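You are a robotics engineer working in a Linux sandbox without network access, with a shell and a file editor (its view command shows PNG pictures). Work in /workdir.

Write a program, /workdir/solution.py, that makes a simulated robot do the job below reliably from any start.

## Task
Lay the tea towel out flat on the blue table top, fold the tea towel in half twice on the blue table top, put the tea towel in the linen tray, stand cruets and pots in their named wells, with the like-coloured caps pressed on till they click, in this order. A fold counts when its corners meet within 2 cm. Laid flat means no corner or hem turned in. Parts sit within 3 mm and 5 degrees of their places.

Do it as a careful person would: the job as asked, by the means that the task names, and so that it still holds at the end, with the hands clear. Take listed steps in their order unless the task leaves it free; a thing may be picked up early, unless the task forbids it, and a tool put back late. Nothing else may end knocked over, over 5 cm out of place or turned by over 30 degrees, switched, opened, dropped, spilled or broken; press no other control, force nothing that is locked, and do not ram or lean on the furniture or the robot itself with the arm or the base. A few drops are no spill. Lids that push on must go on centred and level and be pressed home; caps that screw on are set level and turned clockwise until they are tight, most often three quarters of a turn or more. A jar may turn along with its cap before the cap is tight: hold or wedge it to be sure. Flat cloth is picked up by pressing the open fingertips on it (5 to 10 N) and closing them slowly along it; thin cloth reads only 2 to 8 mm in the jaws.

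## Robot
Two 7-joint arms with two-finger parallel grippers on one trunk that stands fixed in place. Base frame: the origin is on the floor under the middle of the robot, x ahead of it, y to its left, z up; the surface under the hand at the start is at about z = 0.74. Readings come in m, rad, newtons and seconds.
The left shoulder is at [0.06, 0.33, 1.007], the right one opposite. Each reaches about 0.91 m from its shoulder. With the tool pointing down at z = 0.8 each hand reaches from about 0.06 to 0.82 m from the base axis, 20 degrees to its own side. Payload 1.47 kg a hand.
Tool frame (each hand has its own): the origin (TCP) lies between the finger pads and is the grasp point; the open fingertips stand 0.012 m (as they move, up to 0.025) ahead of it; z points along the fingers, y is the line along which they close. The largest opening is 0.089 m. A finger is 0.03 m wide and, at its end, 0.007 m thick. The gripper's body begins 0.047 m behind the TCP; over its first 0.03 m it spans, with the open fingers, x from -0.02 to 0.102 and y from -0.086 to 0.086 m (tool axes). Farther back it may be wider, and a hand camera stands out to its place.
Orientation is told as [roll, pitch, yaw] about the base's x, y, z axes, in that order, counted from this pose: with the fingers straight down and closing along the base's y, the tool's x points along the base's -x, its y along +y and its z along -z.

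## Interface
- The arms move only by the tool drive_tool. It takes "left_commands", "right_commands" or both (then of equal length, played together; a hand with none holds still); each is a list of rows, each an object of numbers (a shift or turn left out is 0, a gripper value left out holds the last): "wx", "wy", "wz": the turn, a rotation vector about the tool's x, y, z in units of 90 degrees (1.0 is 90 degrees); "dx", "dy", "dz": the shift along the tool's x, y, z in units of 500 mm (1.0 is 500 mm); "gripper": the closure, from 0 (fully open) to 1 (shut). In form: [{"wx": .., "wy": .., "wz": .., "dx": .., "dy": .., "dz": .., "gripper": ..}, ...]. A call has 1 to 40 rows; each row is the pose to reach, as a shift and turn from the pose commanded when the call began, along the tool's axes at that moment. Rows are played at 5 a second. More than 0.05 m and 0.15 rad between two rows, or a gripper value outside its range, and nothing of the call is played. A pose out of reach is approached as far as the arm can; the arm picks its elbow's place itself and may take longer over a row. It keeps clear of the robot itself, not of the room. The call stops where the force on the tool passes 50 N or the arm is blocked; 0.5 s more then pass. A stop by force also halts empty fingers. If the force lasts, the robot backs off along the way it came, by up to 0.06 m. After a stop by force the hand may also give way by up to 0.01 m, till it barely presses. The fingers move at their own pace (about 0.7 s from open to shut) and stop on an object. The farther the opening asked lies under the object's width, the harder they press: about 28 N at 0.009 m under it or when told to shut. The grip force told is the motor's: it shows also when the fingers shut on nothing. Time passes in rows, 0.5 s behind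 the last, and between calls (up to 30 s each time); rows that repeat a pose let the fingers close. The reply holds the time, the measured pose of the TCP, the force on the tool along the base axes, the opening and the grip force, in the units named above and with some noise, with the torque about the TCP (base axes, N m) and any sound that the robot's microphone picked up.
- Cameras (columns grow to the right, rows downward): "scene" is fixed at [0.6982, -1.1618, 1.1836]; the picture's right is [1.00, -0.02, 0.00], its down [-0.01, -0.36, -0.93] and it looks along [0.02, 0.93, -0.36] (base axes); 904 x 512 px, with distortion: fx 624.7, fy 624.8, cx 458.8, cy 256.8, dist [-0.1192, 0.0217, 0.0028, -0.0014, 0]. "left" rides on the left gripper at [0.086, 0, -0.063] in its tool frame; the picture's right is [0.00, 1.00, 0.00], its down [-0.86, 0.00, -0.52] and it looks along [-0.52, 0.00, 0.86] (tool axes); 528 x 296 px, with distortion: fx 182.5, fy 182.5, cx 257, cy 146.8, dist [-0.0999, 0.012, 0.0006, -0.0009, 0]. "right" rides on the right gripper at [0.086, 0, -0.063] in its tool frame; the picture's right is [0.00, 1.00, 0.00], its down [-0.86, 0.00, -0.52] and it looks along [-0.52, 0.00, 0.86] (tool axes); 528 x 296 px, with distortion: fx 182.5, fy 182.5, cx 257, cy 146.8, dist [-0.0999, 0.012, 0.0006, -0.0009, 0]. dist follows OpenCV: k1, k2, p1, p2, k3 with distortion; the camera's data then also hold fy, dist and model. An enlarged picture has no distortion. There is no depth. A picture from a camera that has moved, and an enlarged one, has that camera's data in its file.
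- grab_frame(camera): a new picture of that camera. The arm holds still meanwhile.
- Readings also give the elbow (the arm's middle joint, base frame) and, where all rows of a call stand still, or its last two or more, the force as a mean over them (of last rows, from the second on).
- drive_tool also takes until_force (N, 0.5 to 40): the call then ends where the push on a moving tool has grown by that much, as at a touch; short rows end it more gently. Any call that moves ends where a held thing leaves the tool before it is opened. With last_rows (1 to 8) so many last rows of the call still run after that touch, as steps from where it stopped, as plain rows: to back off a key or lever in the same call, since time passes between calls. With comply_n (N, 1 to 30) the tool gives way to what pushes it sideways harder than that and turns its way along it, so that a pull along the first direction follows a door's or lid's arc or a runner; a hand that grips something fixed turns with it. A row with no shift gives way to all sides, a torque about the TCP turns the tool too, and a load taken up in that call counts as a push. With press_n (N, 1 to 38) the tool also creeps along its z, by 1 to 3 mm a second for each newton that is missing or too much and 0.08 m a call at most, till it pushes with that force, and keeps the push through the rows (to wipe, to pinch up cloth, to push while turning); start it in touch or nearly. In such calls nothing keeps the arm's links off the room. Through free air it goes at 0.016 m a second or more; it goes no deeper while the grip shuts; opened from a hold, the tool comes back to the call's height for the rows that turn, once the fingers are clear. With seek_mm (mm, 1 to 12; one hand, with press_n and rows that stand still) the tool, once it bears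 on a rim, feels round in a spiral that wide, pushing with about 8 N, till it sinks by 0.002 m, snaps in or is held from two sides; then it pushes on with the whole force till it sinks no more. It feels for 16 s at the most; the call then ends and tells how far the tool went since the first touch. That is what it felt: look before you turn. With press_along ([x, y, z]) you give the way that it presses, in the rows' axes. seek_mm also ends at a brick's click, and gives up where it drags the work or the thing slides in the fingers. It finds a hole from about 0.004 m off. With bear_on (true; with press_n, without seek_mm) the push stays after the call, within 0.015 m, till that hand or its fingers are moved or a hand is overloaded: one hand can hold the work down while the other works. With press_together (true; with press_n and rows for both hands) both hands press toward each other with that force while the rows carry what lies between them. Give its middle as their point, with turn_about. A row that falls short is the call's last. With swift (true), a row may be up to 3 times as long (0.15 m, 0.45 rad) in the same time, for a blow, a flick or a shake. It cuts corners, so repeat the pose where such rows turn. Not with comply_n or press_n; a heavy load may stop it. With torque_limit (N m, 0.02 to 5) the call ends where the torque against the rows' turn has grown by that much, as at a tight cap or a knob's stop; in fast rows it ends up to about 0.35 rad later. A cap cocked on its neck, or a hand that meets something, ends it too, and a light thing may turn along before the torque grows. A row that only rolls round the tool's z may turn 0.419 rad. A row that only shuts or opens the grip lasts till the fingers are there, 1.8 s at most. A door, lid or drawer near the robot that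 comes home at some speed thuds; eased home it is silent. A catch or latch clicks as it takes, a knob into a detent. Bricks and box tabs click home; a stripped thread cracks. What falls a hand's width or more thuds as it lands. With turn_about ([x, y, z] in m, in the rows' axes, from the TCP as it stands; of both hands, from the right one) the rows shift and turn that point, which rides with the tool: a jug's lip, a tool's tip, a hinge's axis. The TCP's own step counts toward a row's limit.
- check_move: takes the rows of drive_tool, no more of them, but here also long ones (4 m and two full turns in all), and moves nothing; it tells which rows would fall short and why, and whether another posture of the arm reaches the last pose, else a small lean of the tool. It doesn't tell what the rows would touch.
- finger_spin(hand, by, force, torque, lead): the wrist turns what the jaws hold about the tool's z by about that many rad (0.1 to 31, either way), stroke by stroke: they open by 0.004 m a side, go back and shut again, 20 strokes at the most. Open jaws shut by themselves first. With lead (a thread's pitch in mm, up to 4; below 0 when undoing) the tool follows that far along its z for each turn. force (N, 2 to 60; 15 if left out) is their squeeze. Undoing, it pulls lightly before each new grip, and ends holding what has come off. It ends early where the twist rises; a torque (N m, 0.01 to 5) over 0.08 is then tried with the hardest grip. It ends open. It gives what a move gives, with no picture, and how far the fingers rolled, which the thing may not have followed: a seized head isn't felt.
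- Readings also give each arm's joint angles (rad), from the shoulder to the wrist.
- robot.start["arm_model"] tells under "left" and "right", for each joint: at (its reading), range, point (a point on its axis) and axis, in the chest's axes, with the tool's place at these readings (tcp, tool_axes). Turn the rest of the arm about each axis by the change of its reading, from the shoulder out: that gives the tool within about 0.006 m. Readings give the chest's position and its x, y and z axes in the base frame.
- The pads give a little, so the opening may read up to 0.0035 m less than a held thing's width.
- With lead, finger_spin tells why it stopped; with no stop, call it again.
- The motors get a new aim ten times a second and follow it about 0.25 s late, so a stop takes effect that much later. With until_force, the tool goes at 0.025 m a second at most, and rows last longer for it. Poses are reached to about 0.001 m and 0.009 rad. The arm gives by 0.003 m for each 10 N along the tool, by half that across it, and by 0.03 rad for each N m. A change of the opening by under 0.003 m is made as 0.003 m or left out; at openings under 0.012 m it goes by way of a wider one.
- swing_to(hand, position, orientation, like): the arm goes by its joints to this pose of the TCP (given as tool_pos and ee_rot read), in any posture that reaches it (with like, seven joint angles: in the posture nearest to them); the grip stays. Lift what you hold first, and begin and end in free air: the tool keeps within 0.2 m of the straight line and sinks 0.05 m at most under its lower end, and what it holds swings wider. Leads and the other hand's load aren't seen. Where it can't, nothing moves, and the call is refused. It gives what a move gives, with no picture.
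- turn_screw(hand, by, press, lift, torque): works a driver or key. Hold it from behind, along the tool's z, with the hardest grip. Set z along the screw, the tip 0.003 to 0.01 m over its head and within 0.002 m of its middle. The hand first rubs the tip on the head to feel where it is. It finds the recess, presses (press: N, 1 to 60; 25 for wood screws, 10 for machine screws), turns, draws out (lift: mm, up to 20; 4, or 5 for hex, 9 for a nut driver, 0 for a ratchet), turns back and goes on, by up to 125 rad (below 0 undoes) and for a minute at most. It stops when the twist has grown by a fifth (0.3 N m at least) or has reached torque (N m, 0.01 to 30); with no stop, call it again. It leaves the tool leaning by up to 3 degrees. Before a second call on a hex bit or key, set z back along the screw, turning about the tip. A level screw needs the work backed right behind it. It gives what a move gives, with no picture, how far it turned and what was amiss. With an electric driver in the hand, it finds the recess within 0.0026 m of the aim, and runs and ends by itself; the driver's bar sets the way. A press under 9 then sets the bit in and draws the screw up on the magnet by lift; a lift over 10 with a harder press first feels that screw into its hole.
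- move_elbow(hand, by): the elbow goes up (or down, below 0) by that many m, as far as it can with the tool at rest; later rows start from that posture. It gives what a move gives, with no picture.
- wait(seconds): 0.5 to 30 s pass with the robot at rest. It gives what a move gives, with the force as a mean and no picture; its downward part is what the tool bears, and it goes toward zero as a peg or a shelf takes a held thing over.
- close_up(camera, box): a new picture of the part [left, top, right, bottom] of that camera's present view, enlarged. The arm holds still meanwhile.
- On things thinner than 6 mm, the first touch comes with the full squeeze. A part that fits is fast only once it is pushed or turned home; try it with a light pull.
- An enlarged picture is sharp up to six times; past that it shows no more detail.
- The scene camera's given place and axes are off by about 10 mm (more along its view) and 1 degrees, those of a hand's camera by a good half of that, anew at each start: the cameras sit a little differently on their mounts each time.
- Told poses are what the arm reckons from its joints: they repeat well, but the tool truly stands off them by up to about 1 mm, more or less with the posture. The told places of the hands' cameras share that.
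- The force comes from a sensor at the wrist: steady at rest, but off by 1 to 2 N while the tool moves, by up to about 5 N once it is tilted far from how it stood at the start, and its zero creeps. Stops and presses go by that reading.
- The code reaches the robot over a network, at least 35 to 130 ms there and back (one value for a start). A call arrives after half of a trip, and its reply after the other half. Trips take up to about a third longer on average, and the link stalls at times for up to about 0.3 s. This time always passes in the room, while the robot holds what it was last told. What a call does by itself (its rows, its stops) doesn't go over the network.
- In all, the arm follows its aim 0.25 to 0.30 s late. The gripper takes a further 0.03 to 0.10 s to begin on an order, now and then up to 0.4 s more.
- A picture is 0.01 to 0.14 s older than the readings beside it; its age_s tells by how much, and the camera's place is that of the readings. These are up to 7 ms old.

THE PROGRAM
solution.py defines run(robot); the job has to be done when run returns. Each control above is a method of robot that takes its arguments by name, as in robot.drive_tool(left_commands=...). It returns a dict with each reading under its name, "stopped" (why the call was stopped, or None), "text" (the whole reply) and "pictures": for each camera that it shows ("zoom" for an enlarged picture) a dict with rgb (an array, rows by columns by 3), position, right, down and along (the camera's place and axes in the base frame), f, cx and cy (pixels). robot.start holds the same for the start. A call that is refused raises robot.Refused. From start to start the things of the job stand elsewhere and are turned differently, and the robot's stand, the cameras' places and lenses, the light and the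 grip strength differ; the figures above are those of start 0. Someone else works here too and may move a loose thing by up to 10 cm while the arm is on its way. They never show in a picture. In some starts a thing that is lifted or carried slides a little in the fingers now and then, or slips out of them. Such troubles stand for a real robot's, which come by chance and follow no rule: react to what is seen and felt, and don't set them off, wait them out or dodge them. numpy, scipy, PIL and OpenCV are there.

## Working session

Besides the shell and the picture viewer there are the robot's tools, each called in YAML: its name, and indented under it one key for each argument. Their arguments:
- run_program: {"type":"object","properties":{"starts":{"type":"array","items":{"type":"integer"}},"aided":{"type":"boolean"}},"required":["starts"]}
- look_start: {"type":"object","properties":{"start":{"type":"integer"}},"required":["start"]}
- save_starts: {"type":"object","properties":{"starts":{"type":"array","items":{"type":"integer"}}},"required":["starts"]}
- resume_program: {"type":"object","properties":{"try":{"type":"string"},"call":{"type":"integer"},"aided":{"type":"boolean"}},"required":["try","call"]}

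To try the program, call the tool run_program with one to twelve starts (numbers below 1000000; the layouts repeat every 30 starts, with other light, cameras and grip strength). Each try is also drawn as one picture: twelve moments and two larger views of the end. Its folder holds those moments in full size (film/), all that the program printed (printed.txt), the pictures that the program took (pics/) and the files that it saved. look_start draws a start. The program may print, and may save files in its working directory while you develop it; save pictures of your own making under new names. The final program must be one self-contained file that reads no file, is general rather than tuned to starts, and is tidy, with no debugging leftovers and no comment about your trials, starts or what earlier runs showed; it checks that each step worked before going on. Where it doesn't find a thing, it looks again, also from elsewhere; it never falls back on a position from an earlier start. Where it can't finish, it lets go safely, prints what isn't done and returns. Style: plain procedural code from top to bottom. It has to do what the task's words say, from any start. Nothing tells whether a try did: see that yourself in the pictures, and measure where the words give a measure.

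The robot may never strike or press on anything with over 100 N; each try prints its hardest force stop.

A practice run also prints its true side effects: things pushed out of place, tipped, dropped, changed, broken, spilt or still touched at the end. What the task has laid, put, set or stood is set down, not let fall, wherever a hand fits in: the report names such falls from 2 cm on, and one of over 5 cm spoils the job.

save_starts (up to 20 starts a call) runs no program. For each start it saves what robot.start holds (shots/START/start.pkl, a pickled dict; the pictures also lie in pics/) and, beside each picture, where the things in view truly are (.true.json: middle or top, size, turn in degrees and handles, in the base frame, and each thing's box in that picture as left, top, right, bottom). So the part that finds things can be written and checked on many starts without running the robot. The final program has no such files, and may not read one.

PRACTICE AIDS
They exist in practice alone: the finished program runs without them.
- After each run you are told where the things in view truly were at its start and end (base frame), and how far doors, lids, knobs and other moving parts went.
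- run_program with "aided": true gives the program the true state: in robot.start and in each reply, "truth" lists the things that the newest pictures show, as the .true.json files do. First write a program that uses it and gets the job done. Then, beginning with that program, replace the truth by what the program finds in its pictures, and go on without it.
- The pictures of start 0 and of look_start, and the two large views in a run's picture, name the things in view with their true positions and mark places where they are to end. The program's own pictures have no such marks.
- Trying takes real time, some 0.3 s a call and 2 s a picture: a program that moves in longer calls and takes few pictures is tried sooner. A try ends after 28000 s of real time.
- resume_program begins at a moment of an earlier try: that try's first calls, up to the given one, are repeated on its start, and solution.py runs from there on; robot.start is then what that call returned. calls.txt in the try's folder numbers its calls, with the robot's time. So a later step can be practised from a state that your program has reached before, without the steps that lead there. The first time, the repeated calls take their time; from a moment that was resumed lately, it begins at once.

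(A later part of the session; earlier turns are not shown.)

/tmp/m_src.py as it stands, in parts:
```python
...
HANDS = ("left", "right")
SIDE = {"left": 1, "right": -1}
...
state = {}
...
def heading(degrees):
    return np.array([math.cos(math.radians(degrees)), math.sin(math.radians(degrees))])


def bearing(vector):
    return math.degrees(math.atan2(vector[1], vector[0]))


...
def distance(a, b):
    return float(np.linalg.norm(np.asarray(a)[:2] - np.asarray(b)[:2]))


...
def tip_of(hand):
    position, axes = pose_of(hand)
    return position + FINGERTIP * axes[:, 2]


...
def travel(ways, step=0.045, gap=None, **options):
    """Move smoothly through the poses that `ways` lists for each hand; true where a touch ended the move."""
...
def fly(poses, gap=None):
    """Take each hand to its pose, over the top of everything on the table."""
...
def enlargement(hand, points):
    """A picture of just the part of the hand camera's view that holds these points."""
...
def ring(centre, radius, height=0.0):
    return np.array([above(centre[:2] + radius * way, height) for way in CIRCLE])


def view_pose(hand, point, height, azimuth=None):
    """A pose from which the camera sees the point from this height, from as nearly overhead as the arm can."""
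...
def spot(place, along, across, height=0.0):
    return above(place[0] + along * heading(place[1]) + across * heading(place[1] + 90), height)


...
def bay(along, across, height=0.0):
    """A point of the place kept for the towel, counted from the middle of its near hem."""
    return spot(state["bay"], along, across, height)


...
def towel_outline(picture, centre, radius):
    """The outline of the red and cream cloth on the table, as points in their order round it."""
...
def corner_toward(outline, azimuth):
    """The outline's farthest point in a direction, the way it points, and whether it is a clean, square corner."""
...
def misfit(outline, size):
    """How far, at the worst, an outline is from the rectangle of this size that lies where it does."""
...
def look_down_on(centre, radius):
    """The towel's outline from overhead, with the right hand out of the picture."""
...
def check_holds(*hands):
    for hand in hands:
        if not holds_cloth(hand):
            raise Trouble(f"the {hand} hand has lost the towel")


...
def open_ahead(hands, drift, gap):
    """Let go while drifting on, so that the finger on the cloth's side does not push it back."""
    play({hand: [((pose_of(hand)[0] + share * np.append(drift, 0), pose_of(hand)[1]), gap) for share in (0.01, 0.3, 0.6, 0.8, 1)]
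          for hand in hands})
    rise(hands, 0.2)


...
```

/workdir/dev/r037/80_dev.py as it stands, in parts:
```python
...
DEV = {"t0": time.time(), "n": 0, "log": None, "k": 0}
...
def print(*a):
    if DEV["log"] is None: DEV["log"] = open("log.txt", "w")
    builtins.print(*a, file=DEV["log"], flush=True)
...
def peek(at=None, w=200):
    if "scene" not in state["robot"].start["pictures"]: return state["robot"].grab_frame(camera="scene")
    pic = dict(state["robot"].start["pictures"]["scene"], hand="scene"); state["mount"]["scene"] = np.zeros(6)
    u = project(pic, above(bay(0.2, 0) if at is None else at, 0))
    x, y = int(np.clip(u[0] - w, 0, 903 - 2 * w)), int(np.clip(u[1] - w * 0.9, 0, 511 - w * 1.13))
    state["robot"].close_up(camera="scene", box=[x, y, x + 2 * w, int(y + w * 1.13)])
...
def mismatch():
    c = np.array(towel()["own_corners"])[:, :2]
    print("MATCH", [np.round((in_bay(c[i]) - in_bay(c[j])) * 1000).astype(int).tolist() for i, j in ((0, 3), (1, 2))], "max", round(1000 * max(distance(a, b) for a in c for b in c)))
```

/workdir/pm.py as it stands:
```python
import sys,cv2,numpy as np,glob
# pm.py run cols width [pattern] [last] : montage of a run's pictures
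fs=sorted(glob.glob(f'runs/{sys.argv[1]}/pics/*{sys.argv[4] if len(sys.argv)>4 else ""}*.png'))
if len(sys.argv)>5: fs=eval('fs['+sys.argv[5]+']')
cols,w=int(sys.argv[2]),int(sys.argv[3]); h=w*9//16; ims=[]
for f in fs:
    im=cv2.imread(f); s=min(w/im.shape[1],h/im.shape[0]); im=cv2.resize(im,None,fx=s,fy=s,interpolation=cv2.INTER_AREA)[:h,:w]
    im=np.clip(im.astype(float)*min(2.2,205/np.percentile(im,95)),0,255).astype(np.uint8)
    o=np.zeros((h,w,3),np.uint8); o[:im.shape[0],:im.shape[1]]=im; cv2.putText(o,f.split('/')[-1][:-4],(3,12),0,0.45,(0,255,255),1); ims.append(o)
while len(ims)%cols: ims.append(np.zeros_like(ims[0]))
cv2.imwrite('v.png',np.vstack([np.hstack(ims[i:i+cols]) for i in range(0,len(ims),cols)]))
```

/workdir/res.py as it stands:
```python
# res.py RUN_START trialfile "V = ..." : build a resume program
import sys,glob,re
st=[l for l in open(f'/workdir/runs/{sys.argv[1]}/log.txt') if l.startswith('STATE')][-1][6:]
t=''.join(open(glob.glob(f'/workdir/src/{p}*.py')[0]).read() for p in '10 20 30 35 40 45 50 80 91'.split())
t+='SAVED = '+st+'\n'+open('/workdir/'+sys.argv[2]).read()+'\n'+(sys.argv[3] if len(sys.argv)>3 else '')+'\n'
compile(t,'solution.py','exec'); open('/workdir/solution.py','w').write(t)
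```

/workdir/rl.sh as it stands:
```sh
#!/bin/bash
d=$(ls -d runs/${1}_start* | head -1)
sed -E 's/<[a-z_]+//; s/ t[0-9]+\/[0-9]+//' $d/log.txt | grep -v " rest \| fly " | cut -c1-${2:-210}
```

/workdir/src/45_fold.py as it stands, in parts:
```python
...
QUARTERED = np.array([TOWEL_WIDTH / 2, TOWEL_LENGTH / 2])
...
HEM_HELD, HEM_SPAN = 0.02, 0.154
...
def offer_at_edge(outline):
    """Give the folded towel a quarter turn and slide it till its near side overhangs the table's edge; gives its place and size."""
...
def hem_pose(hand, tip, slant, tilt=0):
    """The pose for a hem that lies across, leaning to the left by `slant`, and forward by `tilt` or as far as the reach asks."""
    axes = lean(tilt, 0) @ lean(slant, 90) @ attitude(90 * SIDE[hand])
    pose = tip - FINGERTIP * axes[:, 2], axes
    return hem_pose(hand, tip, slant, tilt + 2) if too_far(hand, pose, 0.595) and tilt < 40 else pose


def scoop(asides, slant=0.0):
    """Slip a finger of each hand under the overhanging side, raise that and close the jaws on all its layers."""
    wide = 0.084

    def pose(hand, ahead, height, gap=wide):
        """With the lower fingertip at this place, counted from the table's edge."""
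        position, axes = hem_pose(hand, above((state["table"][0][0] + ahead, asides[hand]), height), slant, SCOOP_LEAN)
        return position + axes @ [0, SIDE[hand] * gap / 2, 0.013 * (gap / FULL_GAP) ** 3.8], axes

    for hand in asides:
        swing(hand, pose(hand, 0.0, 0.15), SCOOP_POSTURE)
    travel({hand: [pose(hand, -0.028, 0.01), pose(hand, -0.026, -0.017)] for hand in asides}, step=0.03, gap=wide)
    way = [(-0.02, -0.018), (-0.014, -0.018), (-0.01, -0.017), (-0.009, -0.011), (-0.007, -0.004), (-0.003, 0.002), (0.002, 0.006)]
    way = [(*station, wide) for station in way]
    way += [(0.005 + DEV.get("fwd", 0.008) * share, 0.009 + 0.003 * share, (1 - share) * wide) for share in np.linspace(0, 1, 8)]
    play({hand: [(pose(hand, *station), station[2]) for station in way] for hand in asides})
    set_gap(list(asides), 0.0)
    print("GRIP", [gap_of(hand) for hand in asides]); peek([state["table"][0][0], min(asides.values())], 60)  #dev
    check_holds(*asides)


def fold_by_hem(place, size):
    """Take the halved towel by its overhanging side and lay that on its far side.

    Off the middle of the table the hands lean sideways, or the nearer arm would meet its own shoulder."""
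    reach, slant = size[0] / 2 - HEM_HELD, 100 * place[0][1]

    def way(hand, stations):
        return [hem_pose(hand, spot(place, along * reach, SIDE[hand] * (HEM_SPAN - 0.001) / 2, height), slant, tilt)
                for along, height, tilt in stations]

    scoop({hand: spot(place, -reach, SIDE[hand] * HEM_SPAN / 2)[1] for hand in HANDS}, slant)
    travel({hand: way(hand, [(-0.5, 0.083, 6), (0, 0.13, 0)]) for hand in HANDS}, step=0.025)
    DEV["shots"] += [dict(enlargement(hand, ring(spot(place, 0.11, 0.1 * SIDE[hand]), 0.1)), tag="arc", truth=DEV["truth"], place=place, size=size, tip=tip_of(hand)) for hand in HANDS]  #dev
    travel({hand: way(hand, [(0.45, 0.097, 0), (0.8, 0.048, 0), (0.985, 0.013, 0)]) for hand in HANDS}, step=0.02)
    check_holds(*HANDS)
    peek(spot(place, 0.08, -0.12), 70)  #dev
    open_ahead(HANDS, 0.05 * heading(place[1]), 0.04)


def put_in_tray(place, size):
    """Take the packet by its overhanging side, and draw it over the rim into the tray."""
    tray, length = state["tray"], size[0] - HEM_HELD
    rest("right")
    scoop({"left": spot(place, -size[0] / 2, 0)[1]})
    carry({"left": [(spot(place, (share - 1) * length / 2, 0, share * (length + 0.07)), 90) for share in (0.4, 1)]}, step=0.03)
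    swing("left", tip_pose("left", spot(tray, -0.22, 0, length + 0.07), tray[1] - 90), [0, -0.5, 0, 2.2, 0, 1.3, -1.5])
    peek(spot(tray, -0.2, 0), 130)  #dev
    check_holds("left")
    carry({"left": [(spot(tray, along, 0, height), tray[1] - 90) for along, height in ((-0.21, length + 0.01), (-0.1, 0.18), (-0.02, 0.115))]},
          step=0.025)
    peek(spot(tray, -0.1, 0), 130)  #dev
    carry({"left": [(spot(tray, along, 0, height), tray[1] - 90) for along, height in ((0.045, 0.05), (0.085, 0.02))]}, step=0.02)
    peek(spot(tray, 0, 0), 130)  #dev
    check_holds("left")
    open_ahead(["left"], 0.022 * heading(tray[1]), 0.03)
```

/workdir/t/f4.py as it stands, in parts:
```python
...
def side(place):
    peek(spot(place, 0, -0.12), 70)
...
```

```bash
cd /workdir && for s in 7 3; do echo "=== $s"; sed -E 's/<[a-z_]+//; s/ t([0-9]+)\/[0-9]+//; s/ F\[[-0-9,]+\] g[0-9.]+\/[0-9]+//g' runs/051_start$s/log.txt | grep -v " rise \| set_gap\|GRIP\| swing " | cut -c1-330; done
```

```text
=== 7
CASE 0.23 0
5 scoop L[240,77,750] E[15,247,1289] J[-27,-15,92,168,-18,4,173] R[239,-76,751] E[15,-249,1290] J[-26,-15,91,168,-18,5,173]
6 scoop L[235,77,776] E[-9,284,1293] J[2,-17,66,169,-4,12,162] R[236,-77,776] E[-6,-285,1294] J[2,-17,65,169,-5,12,163]
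8 _run_code L[503,76,884] E[175,294,1279] J[7,14,24,115,-7,53,125] R[501,-78,886] E[171,-293,1281] J[8,13,23,116,-6,52,125]
CASE 0.28 -0.045
15 scoop L[289,32,750] E[-1,185,1259] J[-51,-25,124,154,62,5,105] R[290,-121,750] E[29,-236,1288] J[-39,-16,93,167,-14,5,159]
16 scoop L[286,34,775] E[-35,206,1260] J[-34,-28,106,156,56,12,111] R[285,-120,776] E[0,-270,1292] J[-11,-18,67,169,-5,12,152]
18 _run_code L[552,32,886] E[147,141,1220] J[-102,-39,120,98,41,65,95] R[552,-118,885] E[212,-312,1262] J[-4,22,32,106,-19,59,127]
CASE 0.43 0
25 scoop L[440,78,750] E[104,163,1249] J[-93,-27,138,142,37,7,103] R[439,-76,749] E[104,-163,1249] J[-93,-27,138,141,38,7,103]
26 scoop L[435,77,776] E[86,180,1263] J[-84,-23,127,143,30,11,108] R[435,-78,777] E[84,-179,1263] J[-83,-24,127,143,31,11,108]
28 _run_code L[698,77,885] E[248,160,1163] J[-129,-51,134,71,35,64,96] R[699,-76,885] E[250,-160,1161] J[-129,-52,134,70,36,65,95]
=== 3
CASE 0.33 -0.115
5 scoop L[340,-35,749] E[89,174,1259] J[-93,-23,156,144,38,-4,116] R[340,-188,749] E[28,-199,1273] J[-54,-23,102,166,14,6,128]
6 scoop L[336,-33,776] E[66,192,1271] J[-79,-19,142,146,34,1,120] R[336,-187,776] E[-1,-229,1280] J[-33,-23,80,168,9,12,130]
8 _run_code L[602,-33,884] E[206,150,1194] J[-120,-43,138,81,42,65,100] R[602,-186,885] E[258,-368,1226] J[-23,36,53,96,-41,72,133]
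CASE 0.28 -0.06
15 scoop L[289,18,750] E[8,183,1260] J[-55,-24,128,152,60,3,107] R[289,-135,750] E[37,-247,1292] J[-37,-14,85,168,-30,7,170]
16 scoop L[286,20,776] E[-20,207,1266] J[-37,-25,109,155,53,9,114] R[286,-135,776] E[2,-277,1294] J[-7,-17,61,170,-13,13,156]
18 _run_code L[552,19,885] E[149,141,1219] J[-103,-39,121,98,43,64,95] R[551,-134,884] E[204,-307,1267] J[0,20,26,107,-16,58,124]
CASE 0.23 -0.02
25 scoop L[239,58,757] E[-211,225,1073] J[-11,-75,100,158,91,55,102] R[238,-96,766] E[11,-286,1297] J[2,-14,61,170,-23,12,175] !!right hand out of reach,approached as far as the arm can: row 7 (row 7: the arm would meet the robot's body; short by 0.009 m and 0.0 rad)
TROUBLE the right hand did not get where it was sent ["right hand out of reach, approached as far as the arm can: row 7 (row 7: the arm would meet the robot's body; short by 0.009 m and 0.0 rad)"]
```

```bash
cd /workdir && python3 - <<'E'
p='/workdir/src/45_fold.py'; t=open(p).read()
t=t.replace('''    reach, slant = size[0] / 2 - HEM_HELD, 100 * place[0][1]
''','''    place = place[0] - [0, np.clip(place[0][1], -0.012, 0.012)], place[1]
    reach, slant = size[0] / 2 - HEM_HELD, 100 * place[0][1]
''')
open(p,'w').write(t)
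E
cat > t/f5.py <<'E'
def trial():
    DEV["shots"] = []
    outline = look_down_on(bay(0.15, 0), 0.26)
    g = globals(); old = place_of
    def once(quad):
        g["place_of"] = old; (c, yaw), size = old(quad); return (c, yaw + 90), size[::-1]
    g["place_of"] = once
    place, size = offer_at_edge(outline)
    fold_by_hem(place, size)
    mismatch(); peek(spot(place, 0.08, -0.12), 70)
    outline = look_down_on(spot(place, 0.08, 0), 0.22); misfit(outline, QUARTERED)
    place, size = offer_at_edge(outline); mismatch()
    put_in_tray(place, size)
    fly({"left": view_pose("left", state["tray"][0] - [0, 0.08], 0.4, 0)})
    DEV["shots"].append(dict(enlargement("left", ring(state["tray"][0], 0.2)), tag="tray", truth=DEV["truth"])); mismatch()
E
python3 res.py 037_start2 t/f5.py
```

```text
(no output)
```

resume_program:
  try: "037_start2"
  call: 159
  aided: true

```text
start 2: the program ran to its end; ended at 436 s after 61 calls; force stops 0; side effects: none; picture: runs/052_start2/film.png
truly, at the start (base frame, m): tea towel middle [0.581, -0.034, 0.762], its own corners [[0.698, -0.042, 0.741], [0.631, 0.011, 0.741], [0.455, -0.114, 0.741], [0.541, -0.016, 0.796]], 19% lying open; blue table top top [0.68, 0.0, 0.74], turned 90.0 degrees; linen tray top [0.63, 0.384, 0.745], turned 176.0 degrees; wooden cruet stand middle [0.738, -0.421, 0.752], turned 144.0 degrees; oil cruet middle [0.618, -0.153, 0.791], turned -157.0 degrees; vinegar cruet middle [0.442, -0.494, 0.791], turned 171.0 degrees; salt pot middle [0.415, -0.425, 0.77], turned 157.0 degrees; pepper pot middle [0.45, -0.314, 0.77], turned -113.0 degrees; green cruet cap middle [0.458, -0.241, 0.75], turned -139.0 degrees; purple cruet cap middle [0.523, -0.406, 0.75], turned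 154.0 degrees; red thumb nut middle [0.47, -0.64, 0.748], turned 90.0 degrees; red thumb nut middle [0.56, -0.64, 0.748], turned 90.0 degrees; silver trough middle [0.45, -0.703, 0.748], turned -90.0 degrees; linen tray middle [0.63, 0.384, 0.765], turned 176.0 degrees
truly, at the end (base frame, m): tea towel middle [0.626, 0.39, 0.75], its own corners [[0.512, 0.333, 0.746], [0.499, 0.327, 0.755], [0.508, 0.295, 0.746], [0.512, 0.338, 0.748]], 30% lying open; blue table top top [0.68, 0.0, 0.74], turned 90.0 degrees; linen tray top [0.63, 0.384, 0.745], turned 176.0 degrees; wooden cruet stand middle [0.738, -0.421, 0.752], turned 144.0 degrees; oil cruet middle [0.621, -0.32, 0.791], turned -172.0 degrees; vinegar cruet middle [0.442, -0.494, 0.791], turned 171.0 degrees; salt pot middle [0.415, -0.425, 0.77], turned 157.0 degrees; pepper pot middle [0.45, -0.314, 0.77], turned -113.0 degrees; green cruet cap middle [0.458, -0.241, 0.75], turned -139.0 degrees; purple cruet cap middle [0.523, -0.406, 0.75], turned 154.0 degrees; linen tray middle [0.63, 0.384, 0.765], turned 176.0 degrees; red thumb nut middle [0.47, -0.64, 0.748], turned 90.0 degrees; silver trough middle [0.45, -0.703, 0.748], turned -90.0 degrees; red thumb nut middle [0.56, -0.64, 0.748], turned 90.0 degrees
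```

```bash
cd /workdir && ./rl.sh 052 230 | grep -v " rise \| swing " ; python3 pm.py 052_start2 3 600 zoom -14:
```

```text
1 resume C[[314,-118,1],[-4,-106,2],[-5,-108,4],[310,-121,4]] o0.50
LOOK [[314, -118], [-4, -106], [-5, -108], [310, -121]] 0.5
FRONT 108 0.3297499999999998
9 slide L[408,82,772] F[0,-1,0] g0.0/21 R[619,-81,772] F[0,0,0] g0.0/23 C[[314,-118,1],[-4,-106,2],[-5,-108,4],[310,-121,4]] o0.50
10 slide L[356,77,766] F[1,0,3] g0.0/21 R[573,-76,767] F[1,0,3] g0.0/22 C[[270,-111,1],[-43,-113,-2],[-45,-116,0],[266,-115,5]] o0.51
LOOK [[269, -112], [-44, -113], [-45, -116], [266, -116]] 0.51
FRONT 101 0.3299999999999996
OVERHANG [0.022 0.022] [0.317 0.234] 0.030529366585277783 0.0030189655351148593
MATCH [[3, 4], [1, 3]] max 314
20 scoop L[338,76,749] F[0,-1,0] g84.0/0 R[339,-76,750] F[0,-1,1] g83.6/0 C[[269,-112,1],[-44,-113,-2],[-45,-116,0],[266,-116,4]] o0.51
21 scoop L[335,77,776] F[0,-1,0] g4.4/28 R[335,-78,776] F[0,0,1] g3.2/4 C[[263,-111,1],[-21,-110,24],[-21,-113,27],[257,-115,4]] o0.46
22 set_gap L[335,77,776] F[0,-1,0] g4.4/28 R[335,-78,776] F[0,0,1] g3.2/4 C[[263,-111,1],[-21,-110,24],[-21,-113,27],[257,-115,4]] o0.46
GRIP [0.0044, 0.0032]
24 fold_by_hem L[467,76,895] F[0,0,0] g4.4/28 R[467,-75,894] F[0,0,0] g3.2/4 C[[263,-111,1],[103,-106,143],[104,-108,145],[257,-115,4]] o0.27
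27 fold_by_hem L[604,75,782] F[-2,0,7] g4.8/28 R[604,-76,780] F[0,1,3] g3.6/5 C[[263,-111,1],[232,-95,29],[259,-105,31],[257,-116,1]] o0.23
29 open_ahead L[652,76,778] F[0,-1,0] g39.6/0 R[652,-77,778] F[0,0,0] g39.6/0 C[[302,-113,1],[314,-89,12],[317,-109,4],[297,-117,4]] o0.23
MATCH [[6, 4], [4, 13]] max 31
LOOK [[302, -113], [324, -103], [320, -116], [296, -117]] 0.27
FRONT 206 0.33024999999999943
FIT [172. 238.] [4. 5. 9. 1.] [-6. 11.]
37 slide L[650,70,771] F[0,0,0] g0.0/23 R[557,-69,773] F[0,0,0] g0.0/24 C[[302,-113,1],[324,-103,10],[320,-116,1],[296,-117,4]] o0.27
38 slide L[356,47,769] F[1,-1,3] g0.0/23 R[495,-46,768] F[0,0,3] g0.0/23 C[[184,55,1],[175,78,10],[187,75,1],[188,49,4]] o0.28
LOOK [[184, 55], [175, 78], [187, 75], [188, 49]] 0.28
FRONT 132 0.33049999999999924
OVERHANG [0.022 0.024] [0.238 0.172] -0.6162842391907685 -0.0010764484667923542
MATCH [[-4, 6], [-12, 3]] max 32
MATCH [[-4, 6], [-12, 3]] max 32
47 scoop L[340,0,750] F[0,-1,0] g83.6/0 C[[184,55,1],[175,78,10],[187,75,1],[188,49,4]] o0.28
48 scoop L[336,0,776] F[0,0,0] g3.2/28 C[[189,54,1],[180,78,10],[192,75,1],[192,49,4]] o0.26
49 set_gap L[336,0,776] F[0,0,1] g3.2/28 C[[189,54,1],[180,78,10],[192,75,1],[192,49,4]] o0.26
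GRIP [0.0032]
51 put_in_tray L[426,0,1053] F[0,-1,0] g3.2/28 C[[28,50,78],[66,54,70],[65,67,70],[33,47,77]] o0.06
54 put_in_tray L[612,387,880] F[0,0,0] g3.2/28 C[[98,343,10],[82,336,6],[101,305,8],[96,347,11]] o0.22
56 put_in_tray L[716,380,785] F[0,0,1] g3.2/28 C[[156,333,6],[144,327,15],[152,295,6],[156,338,8]] o0.27
58 open_ahead L[739,378,785] F[0,-1,1] g30.4/0 C[[156,333,6],[143,327,15],[152,295,6],[156,338,8]] o0.30
MATCH [[0, -5], [-9, 32]] max 43
```

View /workdir/v.png

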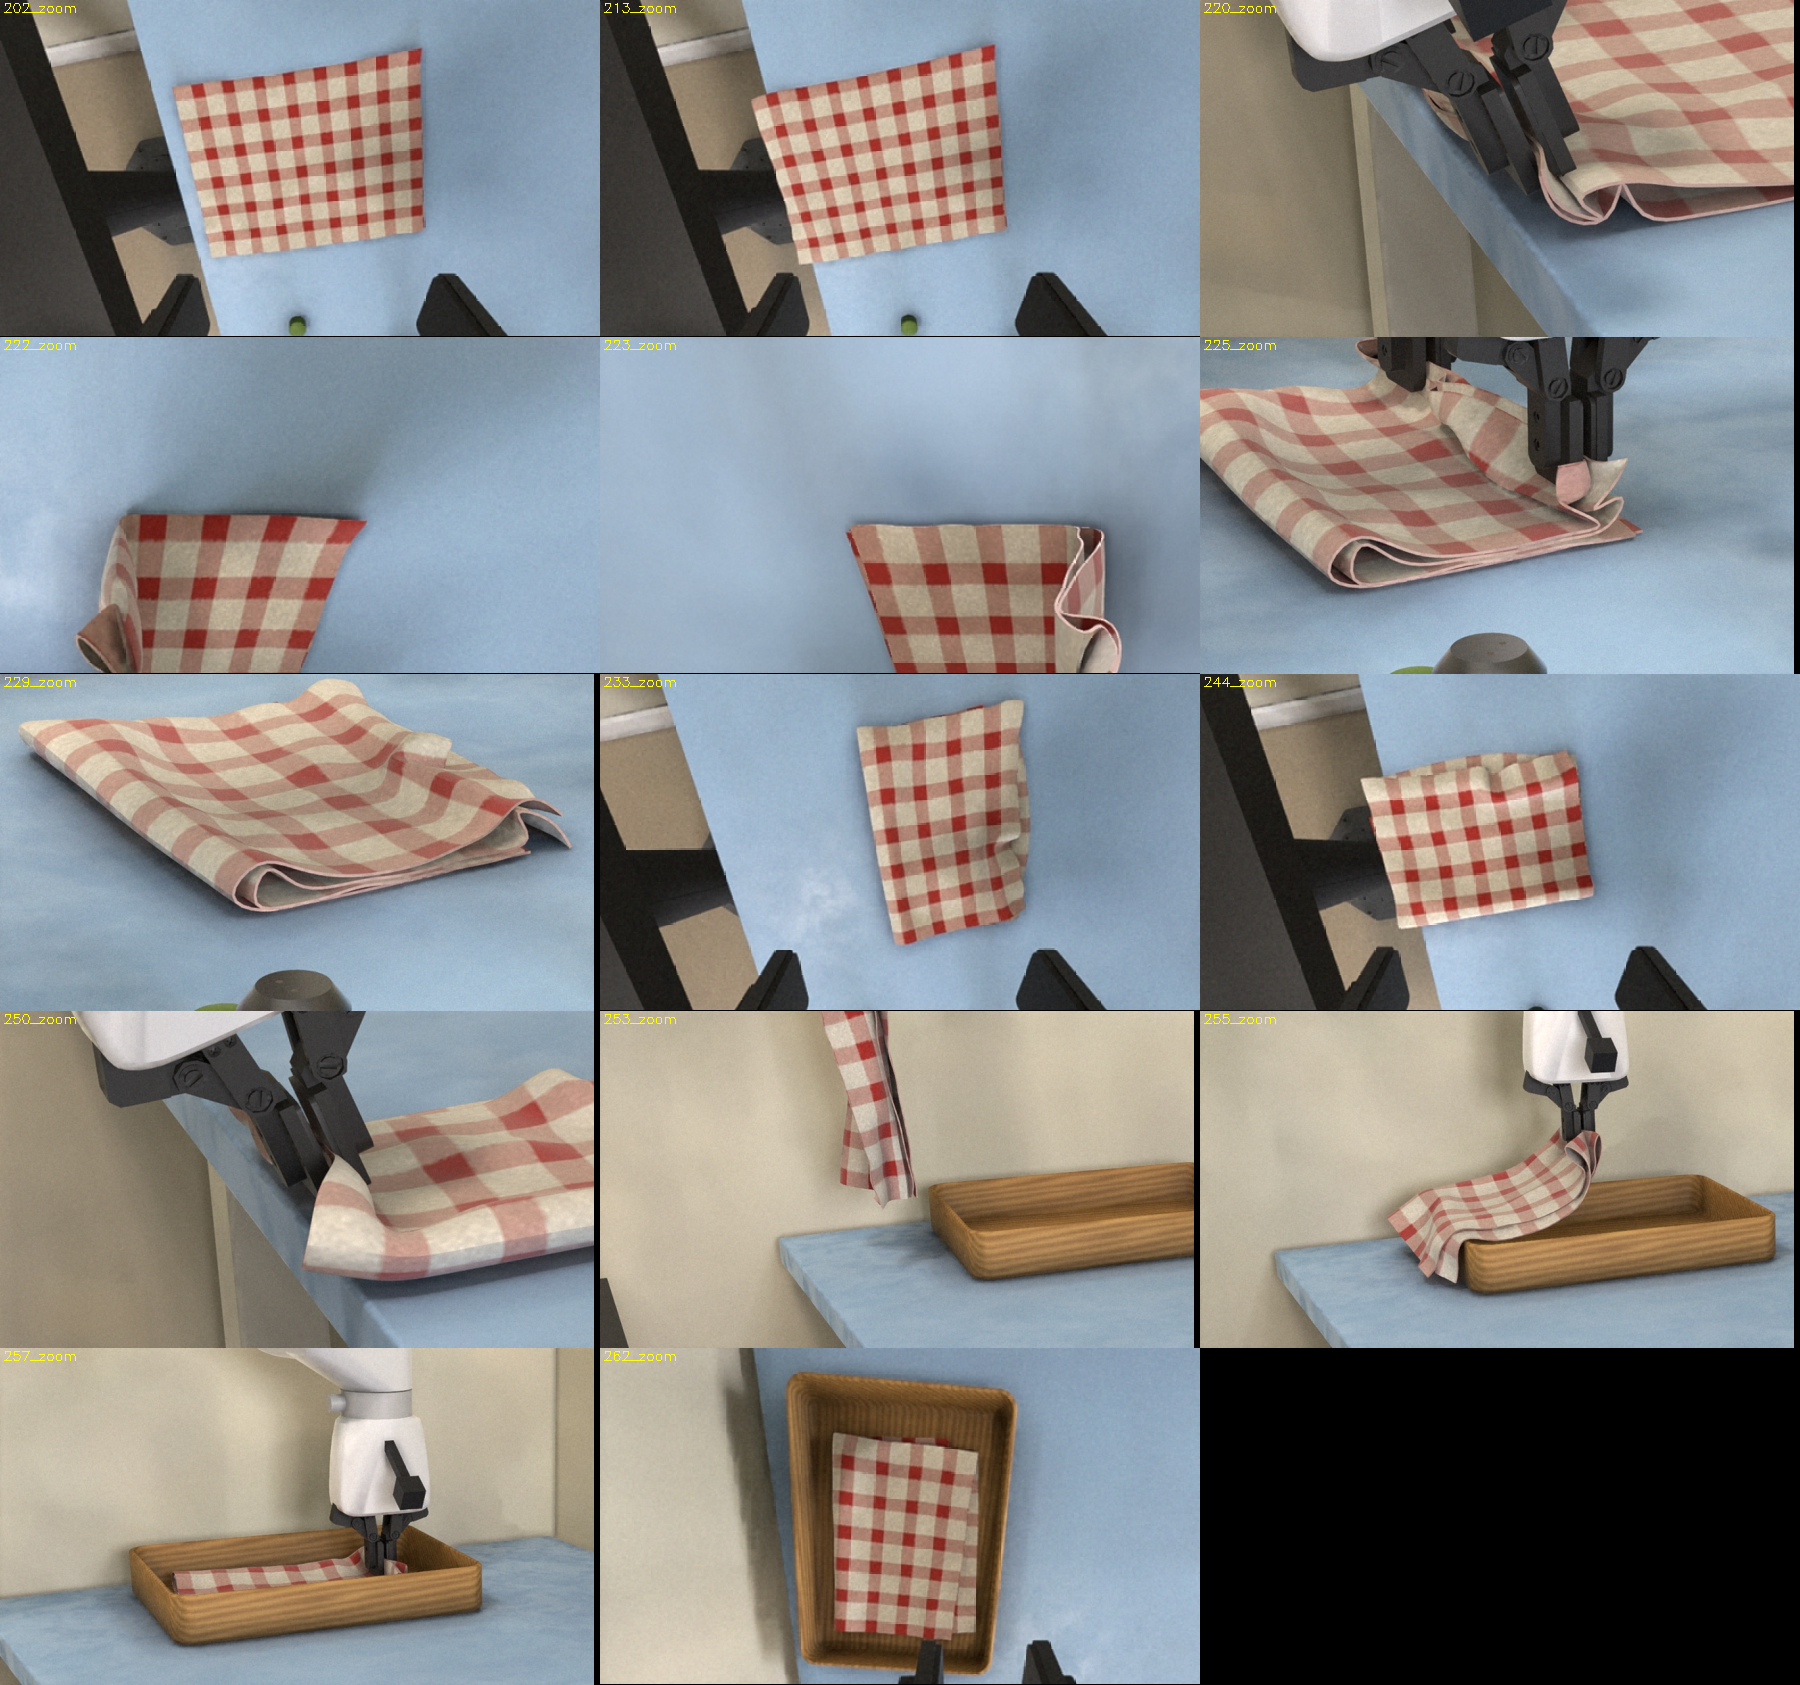

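```bash
cd /workdir && python3 pm.py 048_start2 3 600 zoom -11:-2
```

```text
(no output)
```

View /workdir/v.png

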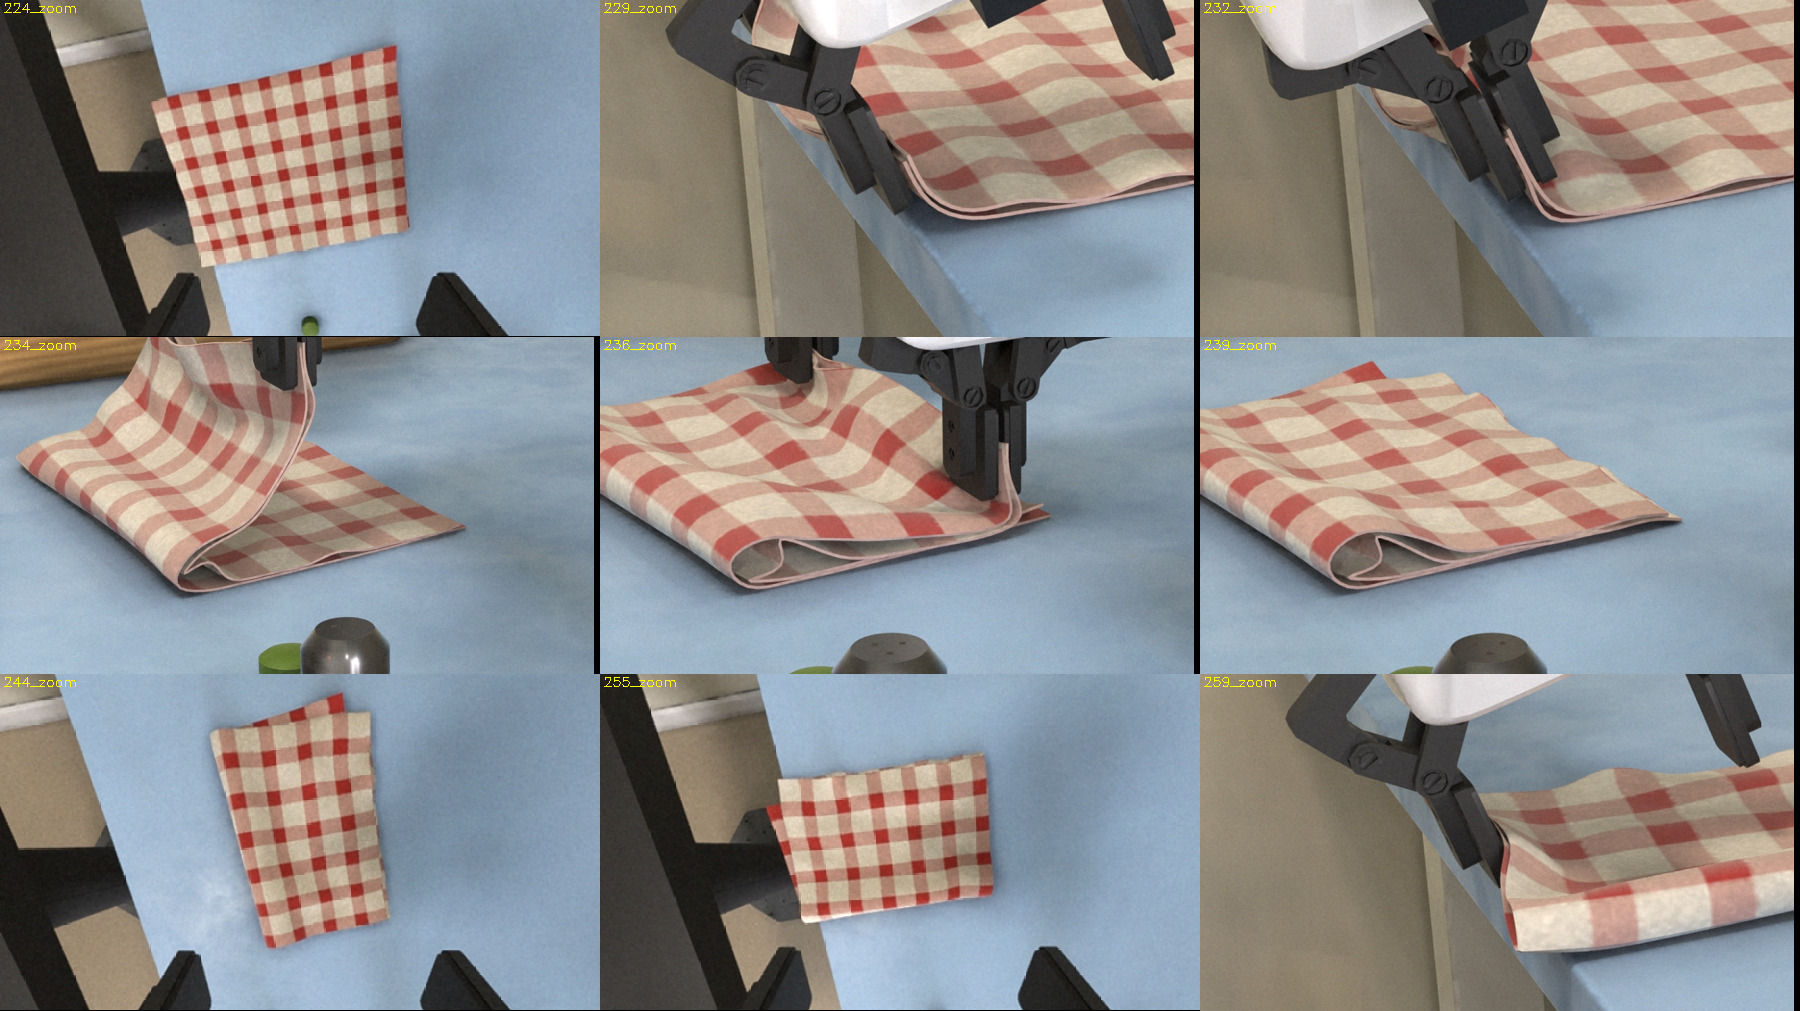

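```bash
cd /workdir && python3 - <<'E'
p='/workdir/src/45_fold.py'; t=open(p).read()
a=t.index('def fold_by_hem'); b=t.index('def put_in_tray')
t=t[:a]+'''def far_corner(hand, place, size):
    """Where the far corner on a hand's side lies, now that the towel has been stirred."""
    expected = spot(place, size[0] / 2, SIDE[hand] * size[1] / 2)[:2]
    picture = enlargement(hand, ring(expected, 0.08))
    DEV["shots"].append(dict(picture, tag="arc", truth=DEV["truth"], place=place, size=size))  #dev
    corner = corner_toward(towel_outline(picture, expected, 0.1), place[1] + 45 * SIDE[hand])[0]
    print("FAR", hand, np.round(1000 * (corner - expected), 1))  #dev
    return corner if distance(corner, expected) < 0.03 else expected


def fold_by_hem(place, size):
    """Take the halved towel by its overhanging side and lay that on its far side.

    Off the middle of the table the hands lean sideways, or the nearer arm would meet its own shoulder."""
    shift = -np.clip(place[0][1], -0.012, 0.012)
    slant = 100 * (place[0][1] + shift)

    def tips(origin, along, height):
        return {hand: spot(origin, along, shift + SIDE[hand] * HEM_SPAN / 2, height) for hand in HANDS}

    def lead(origin, stations, step):
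        travel({hand: [hem_pose(hand, tips(origin, along, height)[hand], slant) for along, height in stations] for hand in HANDS}, step=step)
        check_holds(*HANDS)

    scoop({hand: tip[1] for hand, tip in tips(place, -size[0] / 2, 0).items()}, slant)
    taken = (tip_of("left") + tip_of("right"))[:2] / 2 - [0, shift]
    lead(place, [(-0.07, 0.083), (0, 0.13)], 0.025)
    far = np.mean([far_corner(hand, place, size) for hand in HANDS], axis=0)
    yaw, held = bearing(far - taken), size[0] - distance(far, taken)
    print("AIM", yaw, held)  #dev
    lead((far - held * heading(yaw), 2 * yaw - place[1]), [(-0.075, 0.097), (-0.027, 0.05), (-0.003, 0.016)], 0.02)
    peek(spot(place, 0.08, -0.12), 70)  #dev
    open_ahead(HANDS, 0.05 * heading(yaw), 0.04)


'''+t[b:]
t=t.replace('''(0.005 + DEV.get("fwd", 0.008) * share, 0.009 + 0.003 * share, (1 - share) * wide)''','''(0.004 + 0.002 * share, 0.009 + 0.002 * share, (1 - share) * wide)''')
open(p,'w').write(t)
E
python3 res.py 037_start2 t/f5.py
```

```text
(no output)
```

resume_program:
  try: "037_start2"
  call: 159
  aided: true

```text
start 2: the program ran to its end; ended at 435 s after 61 calls; force stops 0; side effects: none; picture: runs/053_start2/film.png
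truly, at the start (base frame, m): tea towel middle [0.581, -0.034, 0.762], its own corners [[0.698, -0.042, 0.741], [0.631, 0.011, 0.741], [0.455, -0.114, 0.741], [0.541, -0.016, 0.796]], 19% lying open; blue table top top [0.68, 0.0, 0.74], turned 90.0 degrees; linen tray top [0.63, 0.384, 0.745], turned 176.0 degrees; wooden cruet stand middle [0.738, -0.421, 0.752], turned 144.0 degrees; oil cruet middle [0.618, -0.153, 0.791], turned -157.0 degrees; vinegar cruet middle [0.442, -0.494, 0.791], turned 171.0 degrees; salt pot middle [0.415, -0.425, 0.77], turned 157.0 degrees; pepper pot middle [0.45, -0.314, 0.77], turned -113.0 degrees; green cruet cap middle [0.458, -0.241, 0.75], turned -139.0 degrees; purple cruet cap middle [0.523, -0.406, 0.75], turned 154.0 degrees; red thumb nut middle [0.47, -0.64, 0.748], turned 90.0 degrees; red thumb nut middle [0.56, -0.64, 0.748], turned 90.0 degrees; silver trough middle [0.45, -0.703, 0.748], turned -90.0 degrees; linen tray middle [0.63, 0.384, 0.765], turned 176.0 degrees
truly, at the end (base frame, m): tea towel middle [0.625, 0.385, 0.749], its own corners [[0.505, 0.315, 0.746], [0.506, 0.336, 0.756], [0.504, 0.316, 0.75], [0.505, 0.317, 0.748]], 26% lying open; blue table top top [0.68, 0.0, 0.74], turned 90.0 degrees; linen tray top [0.63, 0.384, 0.745], turned 176.0 degrees; wooden cruet stand middle [0.738, -0.421, 0.752], turned 144.0 degrees; oil cruet middle [0.621, -0.32, 0.791], turned -172.0 degrees; vinegar cruet middle [0.442, -0.494, 0.791], turned 171.0 degrees; salt pot middle [0.415, -0.425, 0.77], turned 157.0 degrees; pepper pot middle [0.45, -0.314, 0.77], turned -113.0 degrees; green cruet cap middle [0.458, -0.241, 0.75], turned -139.0 degrees; purple cruet cap middle [0.523, -0.406, 0.75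], turned 154.0 degrees; linen tray middle [0.63, 0.384, 0.765], turned 176.0 degrees; red thumb nut middle [0.47, -0.64, 0.748], turned 90.0 degrees; silver trough middle [0.45, -0.703, 0.748], turned -90.0 degrees; red thumb nut middle [0.56, -0.64, 0.748], turned 90.0 degrees
```

```bash
cd /workdir && ./rl.sh 053 230 | grep -v " rise \| swing \|FRONT\|LOOK\|set_gap" ; python3 pm.py 053_start2 3 600 zoom -12:
```

```text
1 resume C[[314,-118,1],[-4,-106,2],[-5,-108,4],[310,-121,4]] o0.50
9 slide L[408,83,772] F[0,0,0] g0.0/21 R[618,-80,772] F[0,0,0] g0.0/23 C[[314,-118,1],[-4,-106,2],[-5,-108,4],[310,-121,4]] o0.50
10 slide L[357,77,766] F[1,-1,3] g0.0/21 R[573,-76,767] F[1,0,3] g0.0/22 C[[270,-112,1],[-43,-113,-2],[-45,-115,-1],[266,-115,5]] o0.51
OVERHANG [0.022 0.023] [0.317 0.234] -0.18000391292630244 0.002561304602273016
MATCH [[4, 3], [1, 2]] max 314
20 scoop L[339,78,750] F[0,-1,0] g84.0/0 R[339,-76,750] F[0,-1,1] g83.6/0 C[[269,-113,1],[-44,-113,-2],[-45,-115,-1],[265,-116,4]] o0.51
21 scoop L[329,77,775] F[0,-1,0] g4.8/28 R[329,-77,774] F[0,0,1] g2.7/28 C[[257,-110,1],[-27,-110,20],[-26,-112,23],[251,-114,4]] o0.46
GRIP [0.0048, 0.0027]
24 lead L[466,76,895] F[0,-1,0] g4.8/28 R[466,-77,895] F[0,0,0] g2.4/28 C[[256,-110,1],[105,-109,142],[111,-112,144],[249,-114,4]] o0.27
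CORNER [0.617 0.119] 42 92 2.5 1.3 True
FAR left [-8.  -0.5]
CORNER [ 0.607 -0.114] -46 88 1.5 3.4 True
FAR right [-17.   1.]
AIM -0.0996572650687079 0.041301697
27 lead L[569,77,782] F[0,-1,3] g5.3/28 R[567,-76,781] F[0,0,0] g2.4/28 C[[255,-111,1],[198,-97,31],[209,-112,31],[249,-115,4]] o0.25
29 open_ahead L[618,77,781] F[0,-1,0] g39.9/0 R[617,-76,780] F[0,0,0] g39.6/0 C[[255,-111,1],[223,-109,17],[254,-115,4],[249,-115,3]] o0.26
MATCH [[6, 4], [-31, 6]] max 32
FIT [160. 238.] [2. 1. 2. 1.] [-2.  7.]
37 slide L[580,75,771] F[0,0,0] g0.0/20 R[493,-61,772] F[0,0,0] g0.0/23 C[[255,-111,1],[223,-109,17],[254,-115,4],[249,-115,3]] o0.26
38 slide L[356,40,769] F[1,0,2] g0.0/20 R[495,-40,768] F[1,0,3] g0.0/23 C[[185,81,1],[184,49,17],[188,80,4],[189,75,3]] o0.27
OVERHANG [0.022 0.024] [0.238 0.16 ] -0.6493193120983951 0.00118583417492511
MATCH [[-4, 6], [-4, -31]] max 32
MATCH [[-4, 6], [-4, -31]] max 32
47 scoop L[340,2,750] F[0,-1,0] g84.0/0 C[[185,81,1],[184,49,17],[188,80,4],[189,75,3]] o0.27
48 scoop L[329,3,775] F[0,0,0] g3.2/28 C[[185,81,1],[183,49,17],[188,80,4],[189,75,3]] o0.25
GRIP [0.0032]
51 put_in_tray L[427,0,1053] F[0,0,0] g3.2/28 C[[50,67,70],[78,43,78],[66,63,73],[58,64,72]] o0.05
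54 put_in_tray L[612,387,880] F[0,-1,0] g3.2/28 C[[94,324,10],[81,345,21],[89,324,15],[90,326,14]] o0.20
56 put_in_tray L[717,379,785] F[0,0,0] g3.2/29 C[[149,315,6],[150,336,16],[148,316,10],[149,317,8]] o0.24
58 open_ahead L[738,378,785] F[0,0,0] g30.4/0 C[[149,315,6],[150,336,16],[148,316,10],[149,317,8]] o0.26
MATCH [[0, -2], [2, 20]] max 21
```

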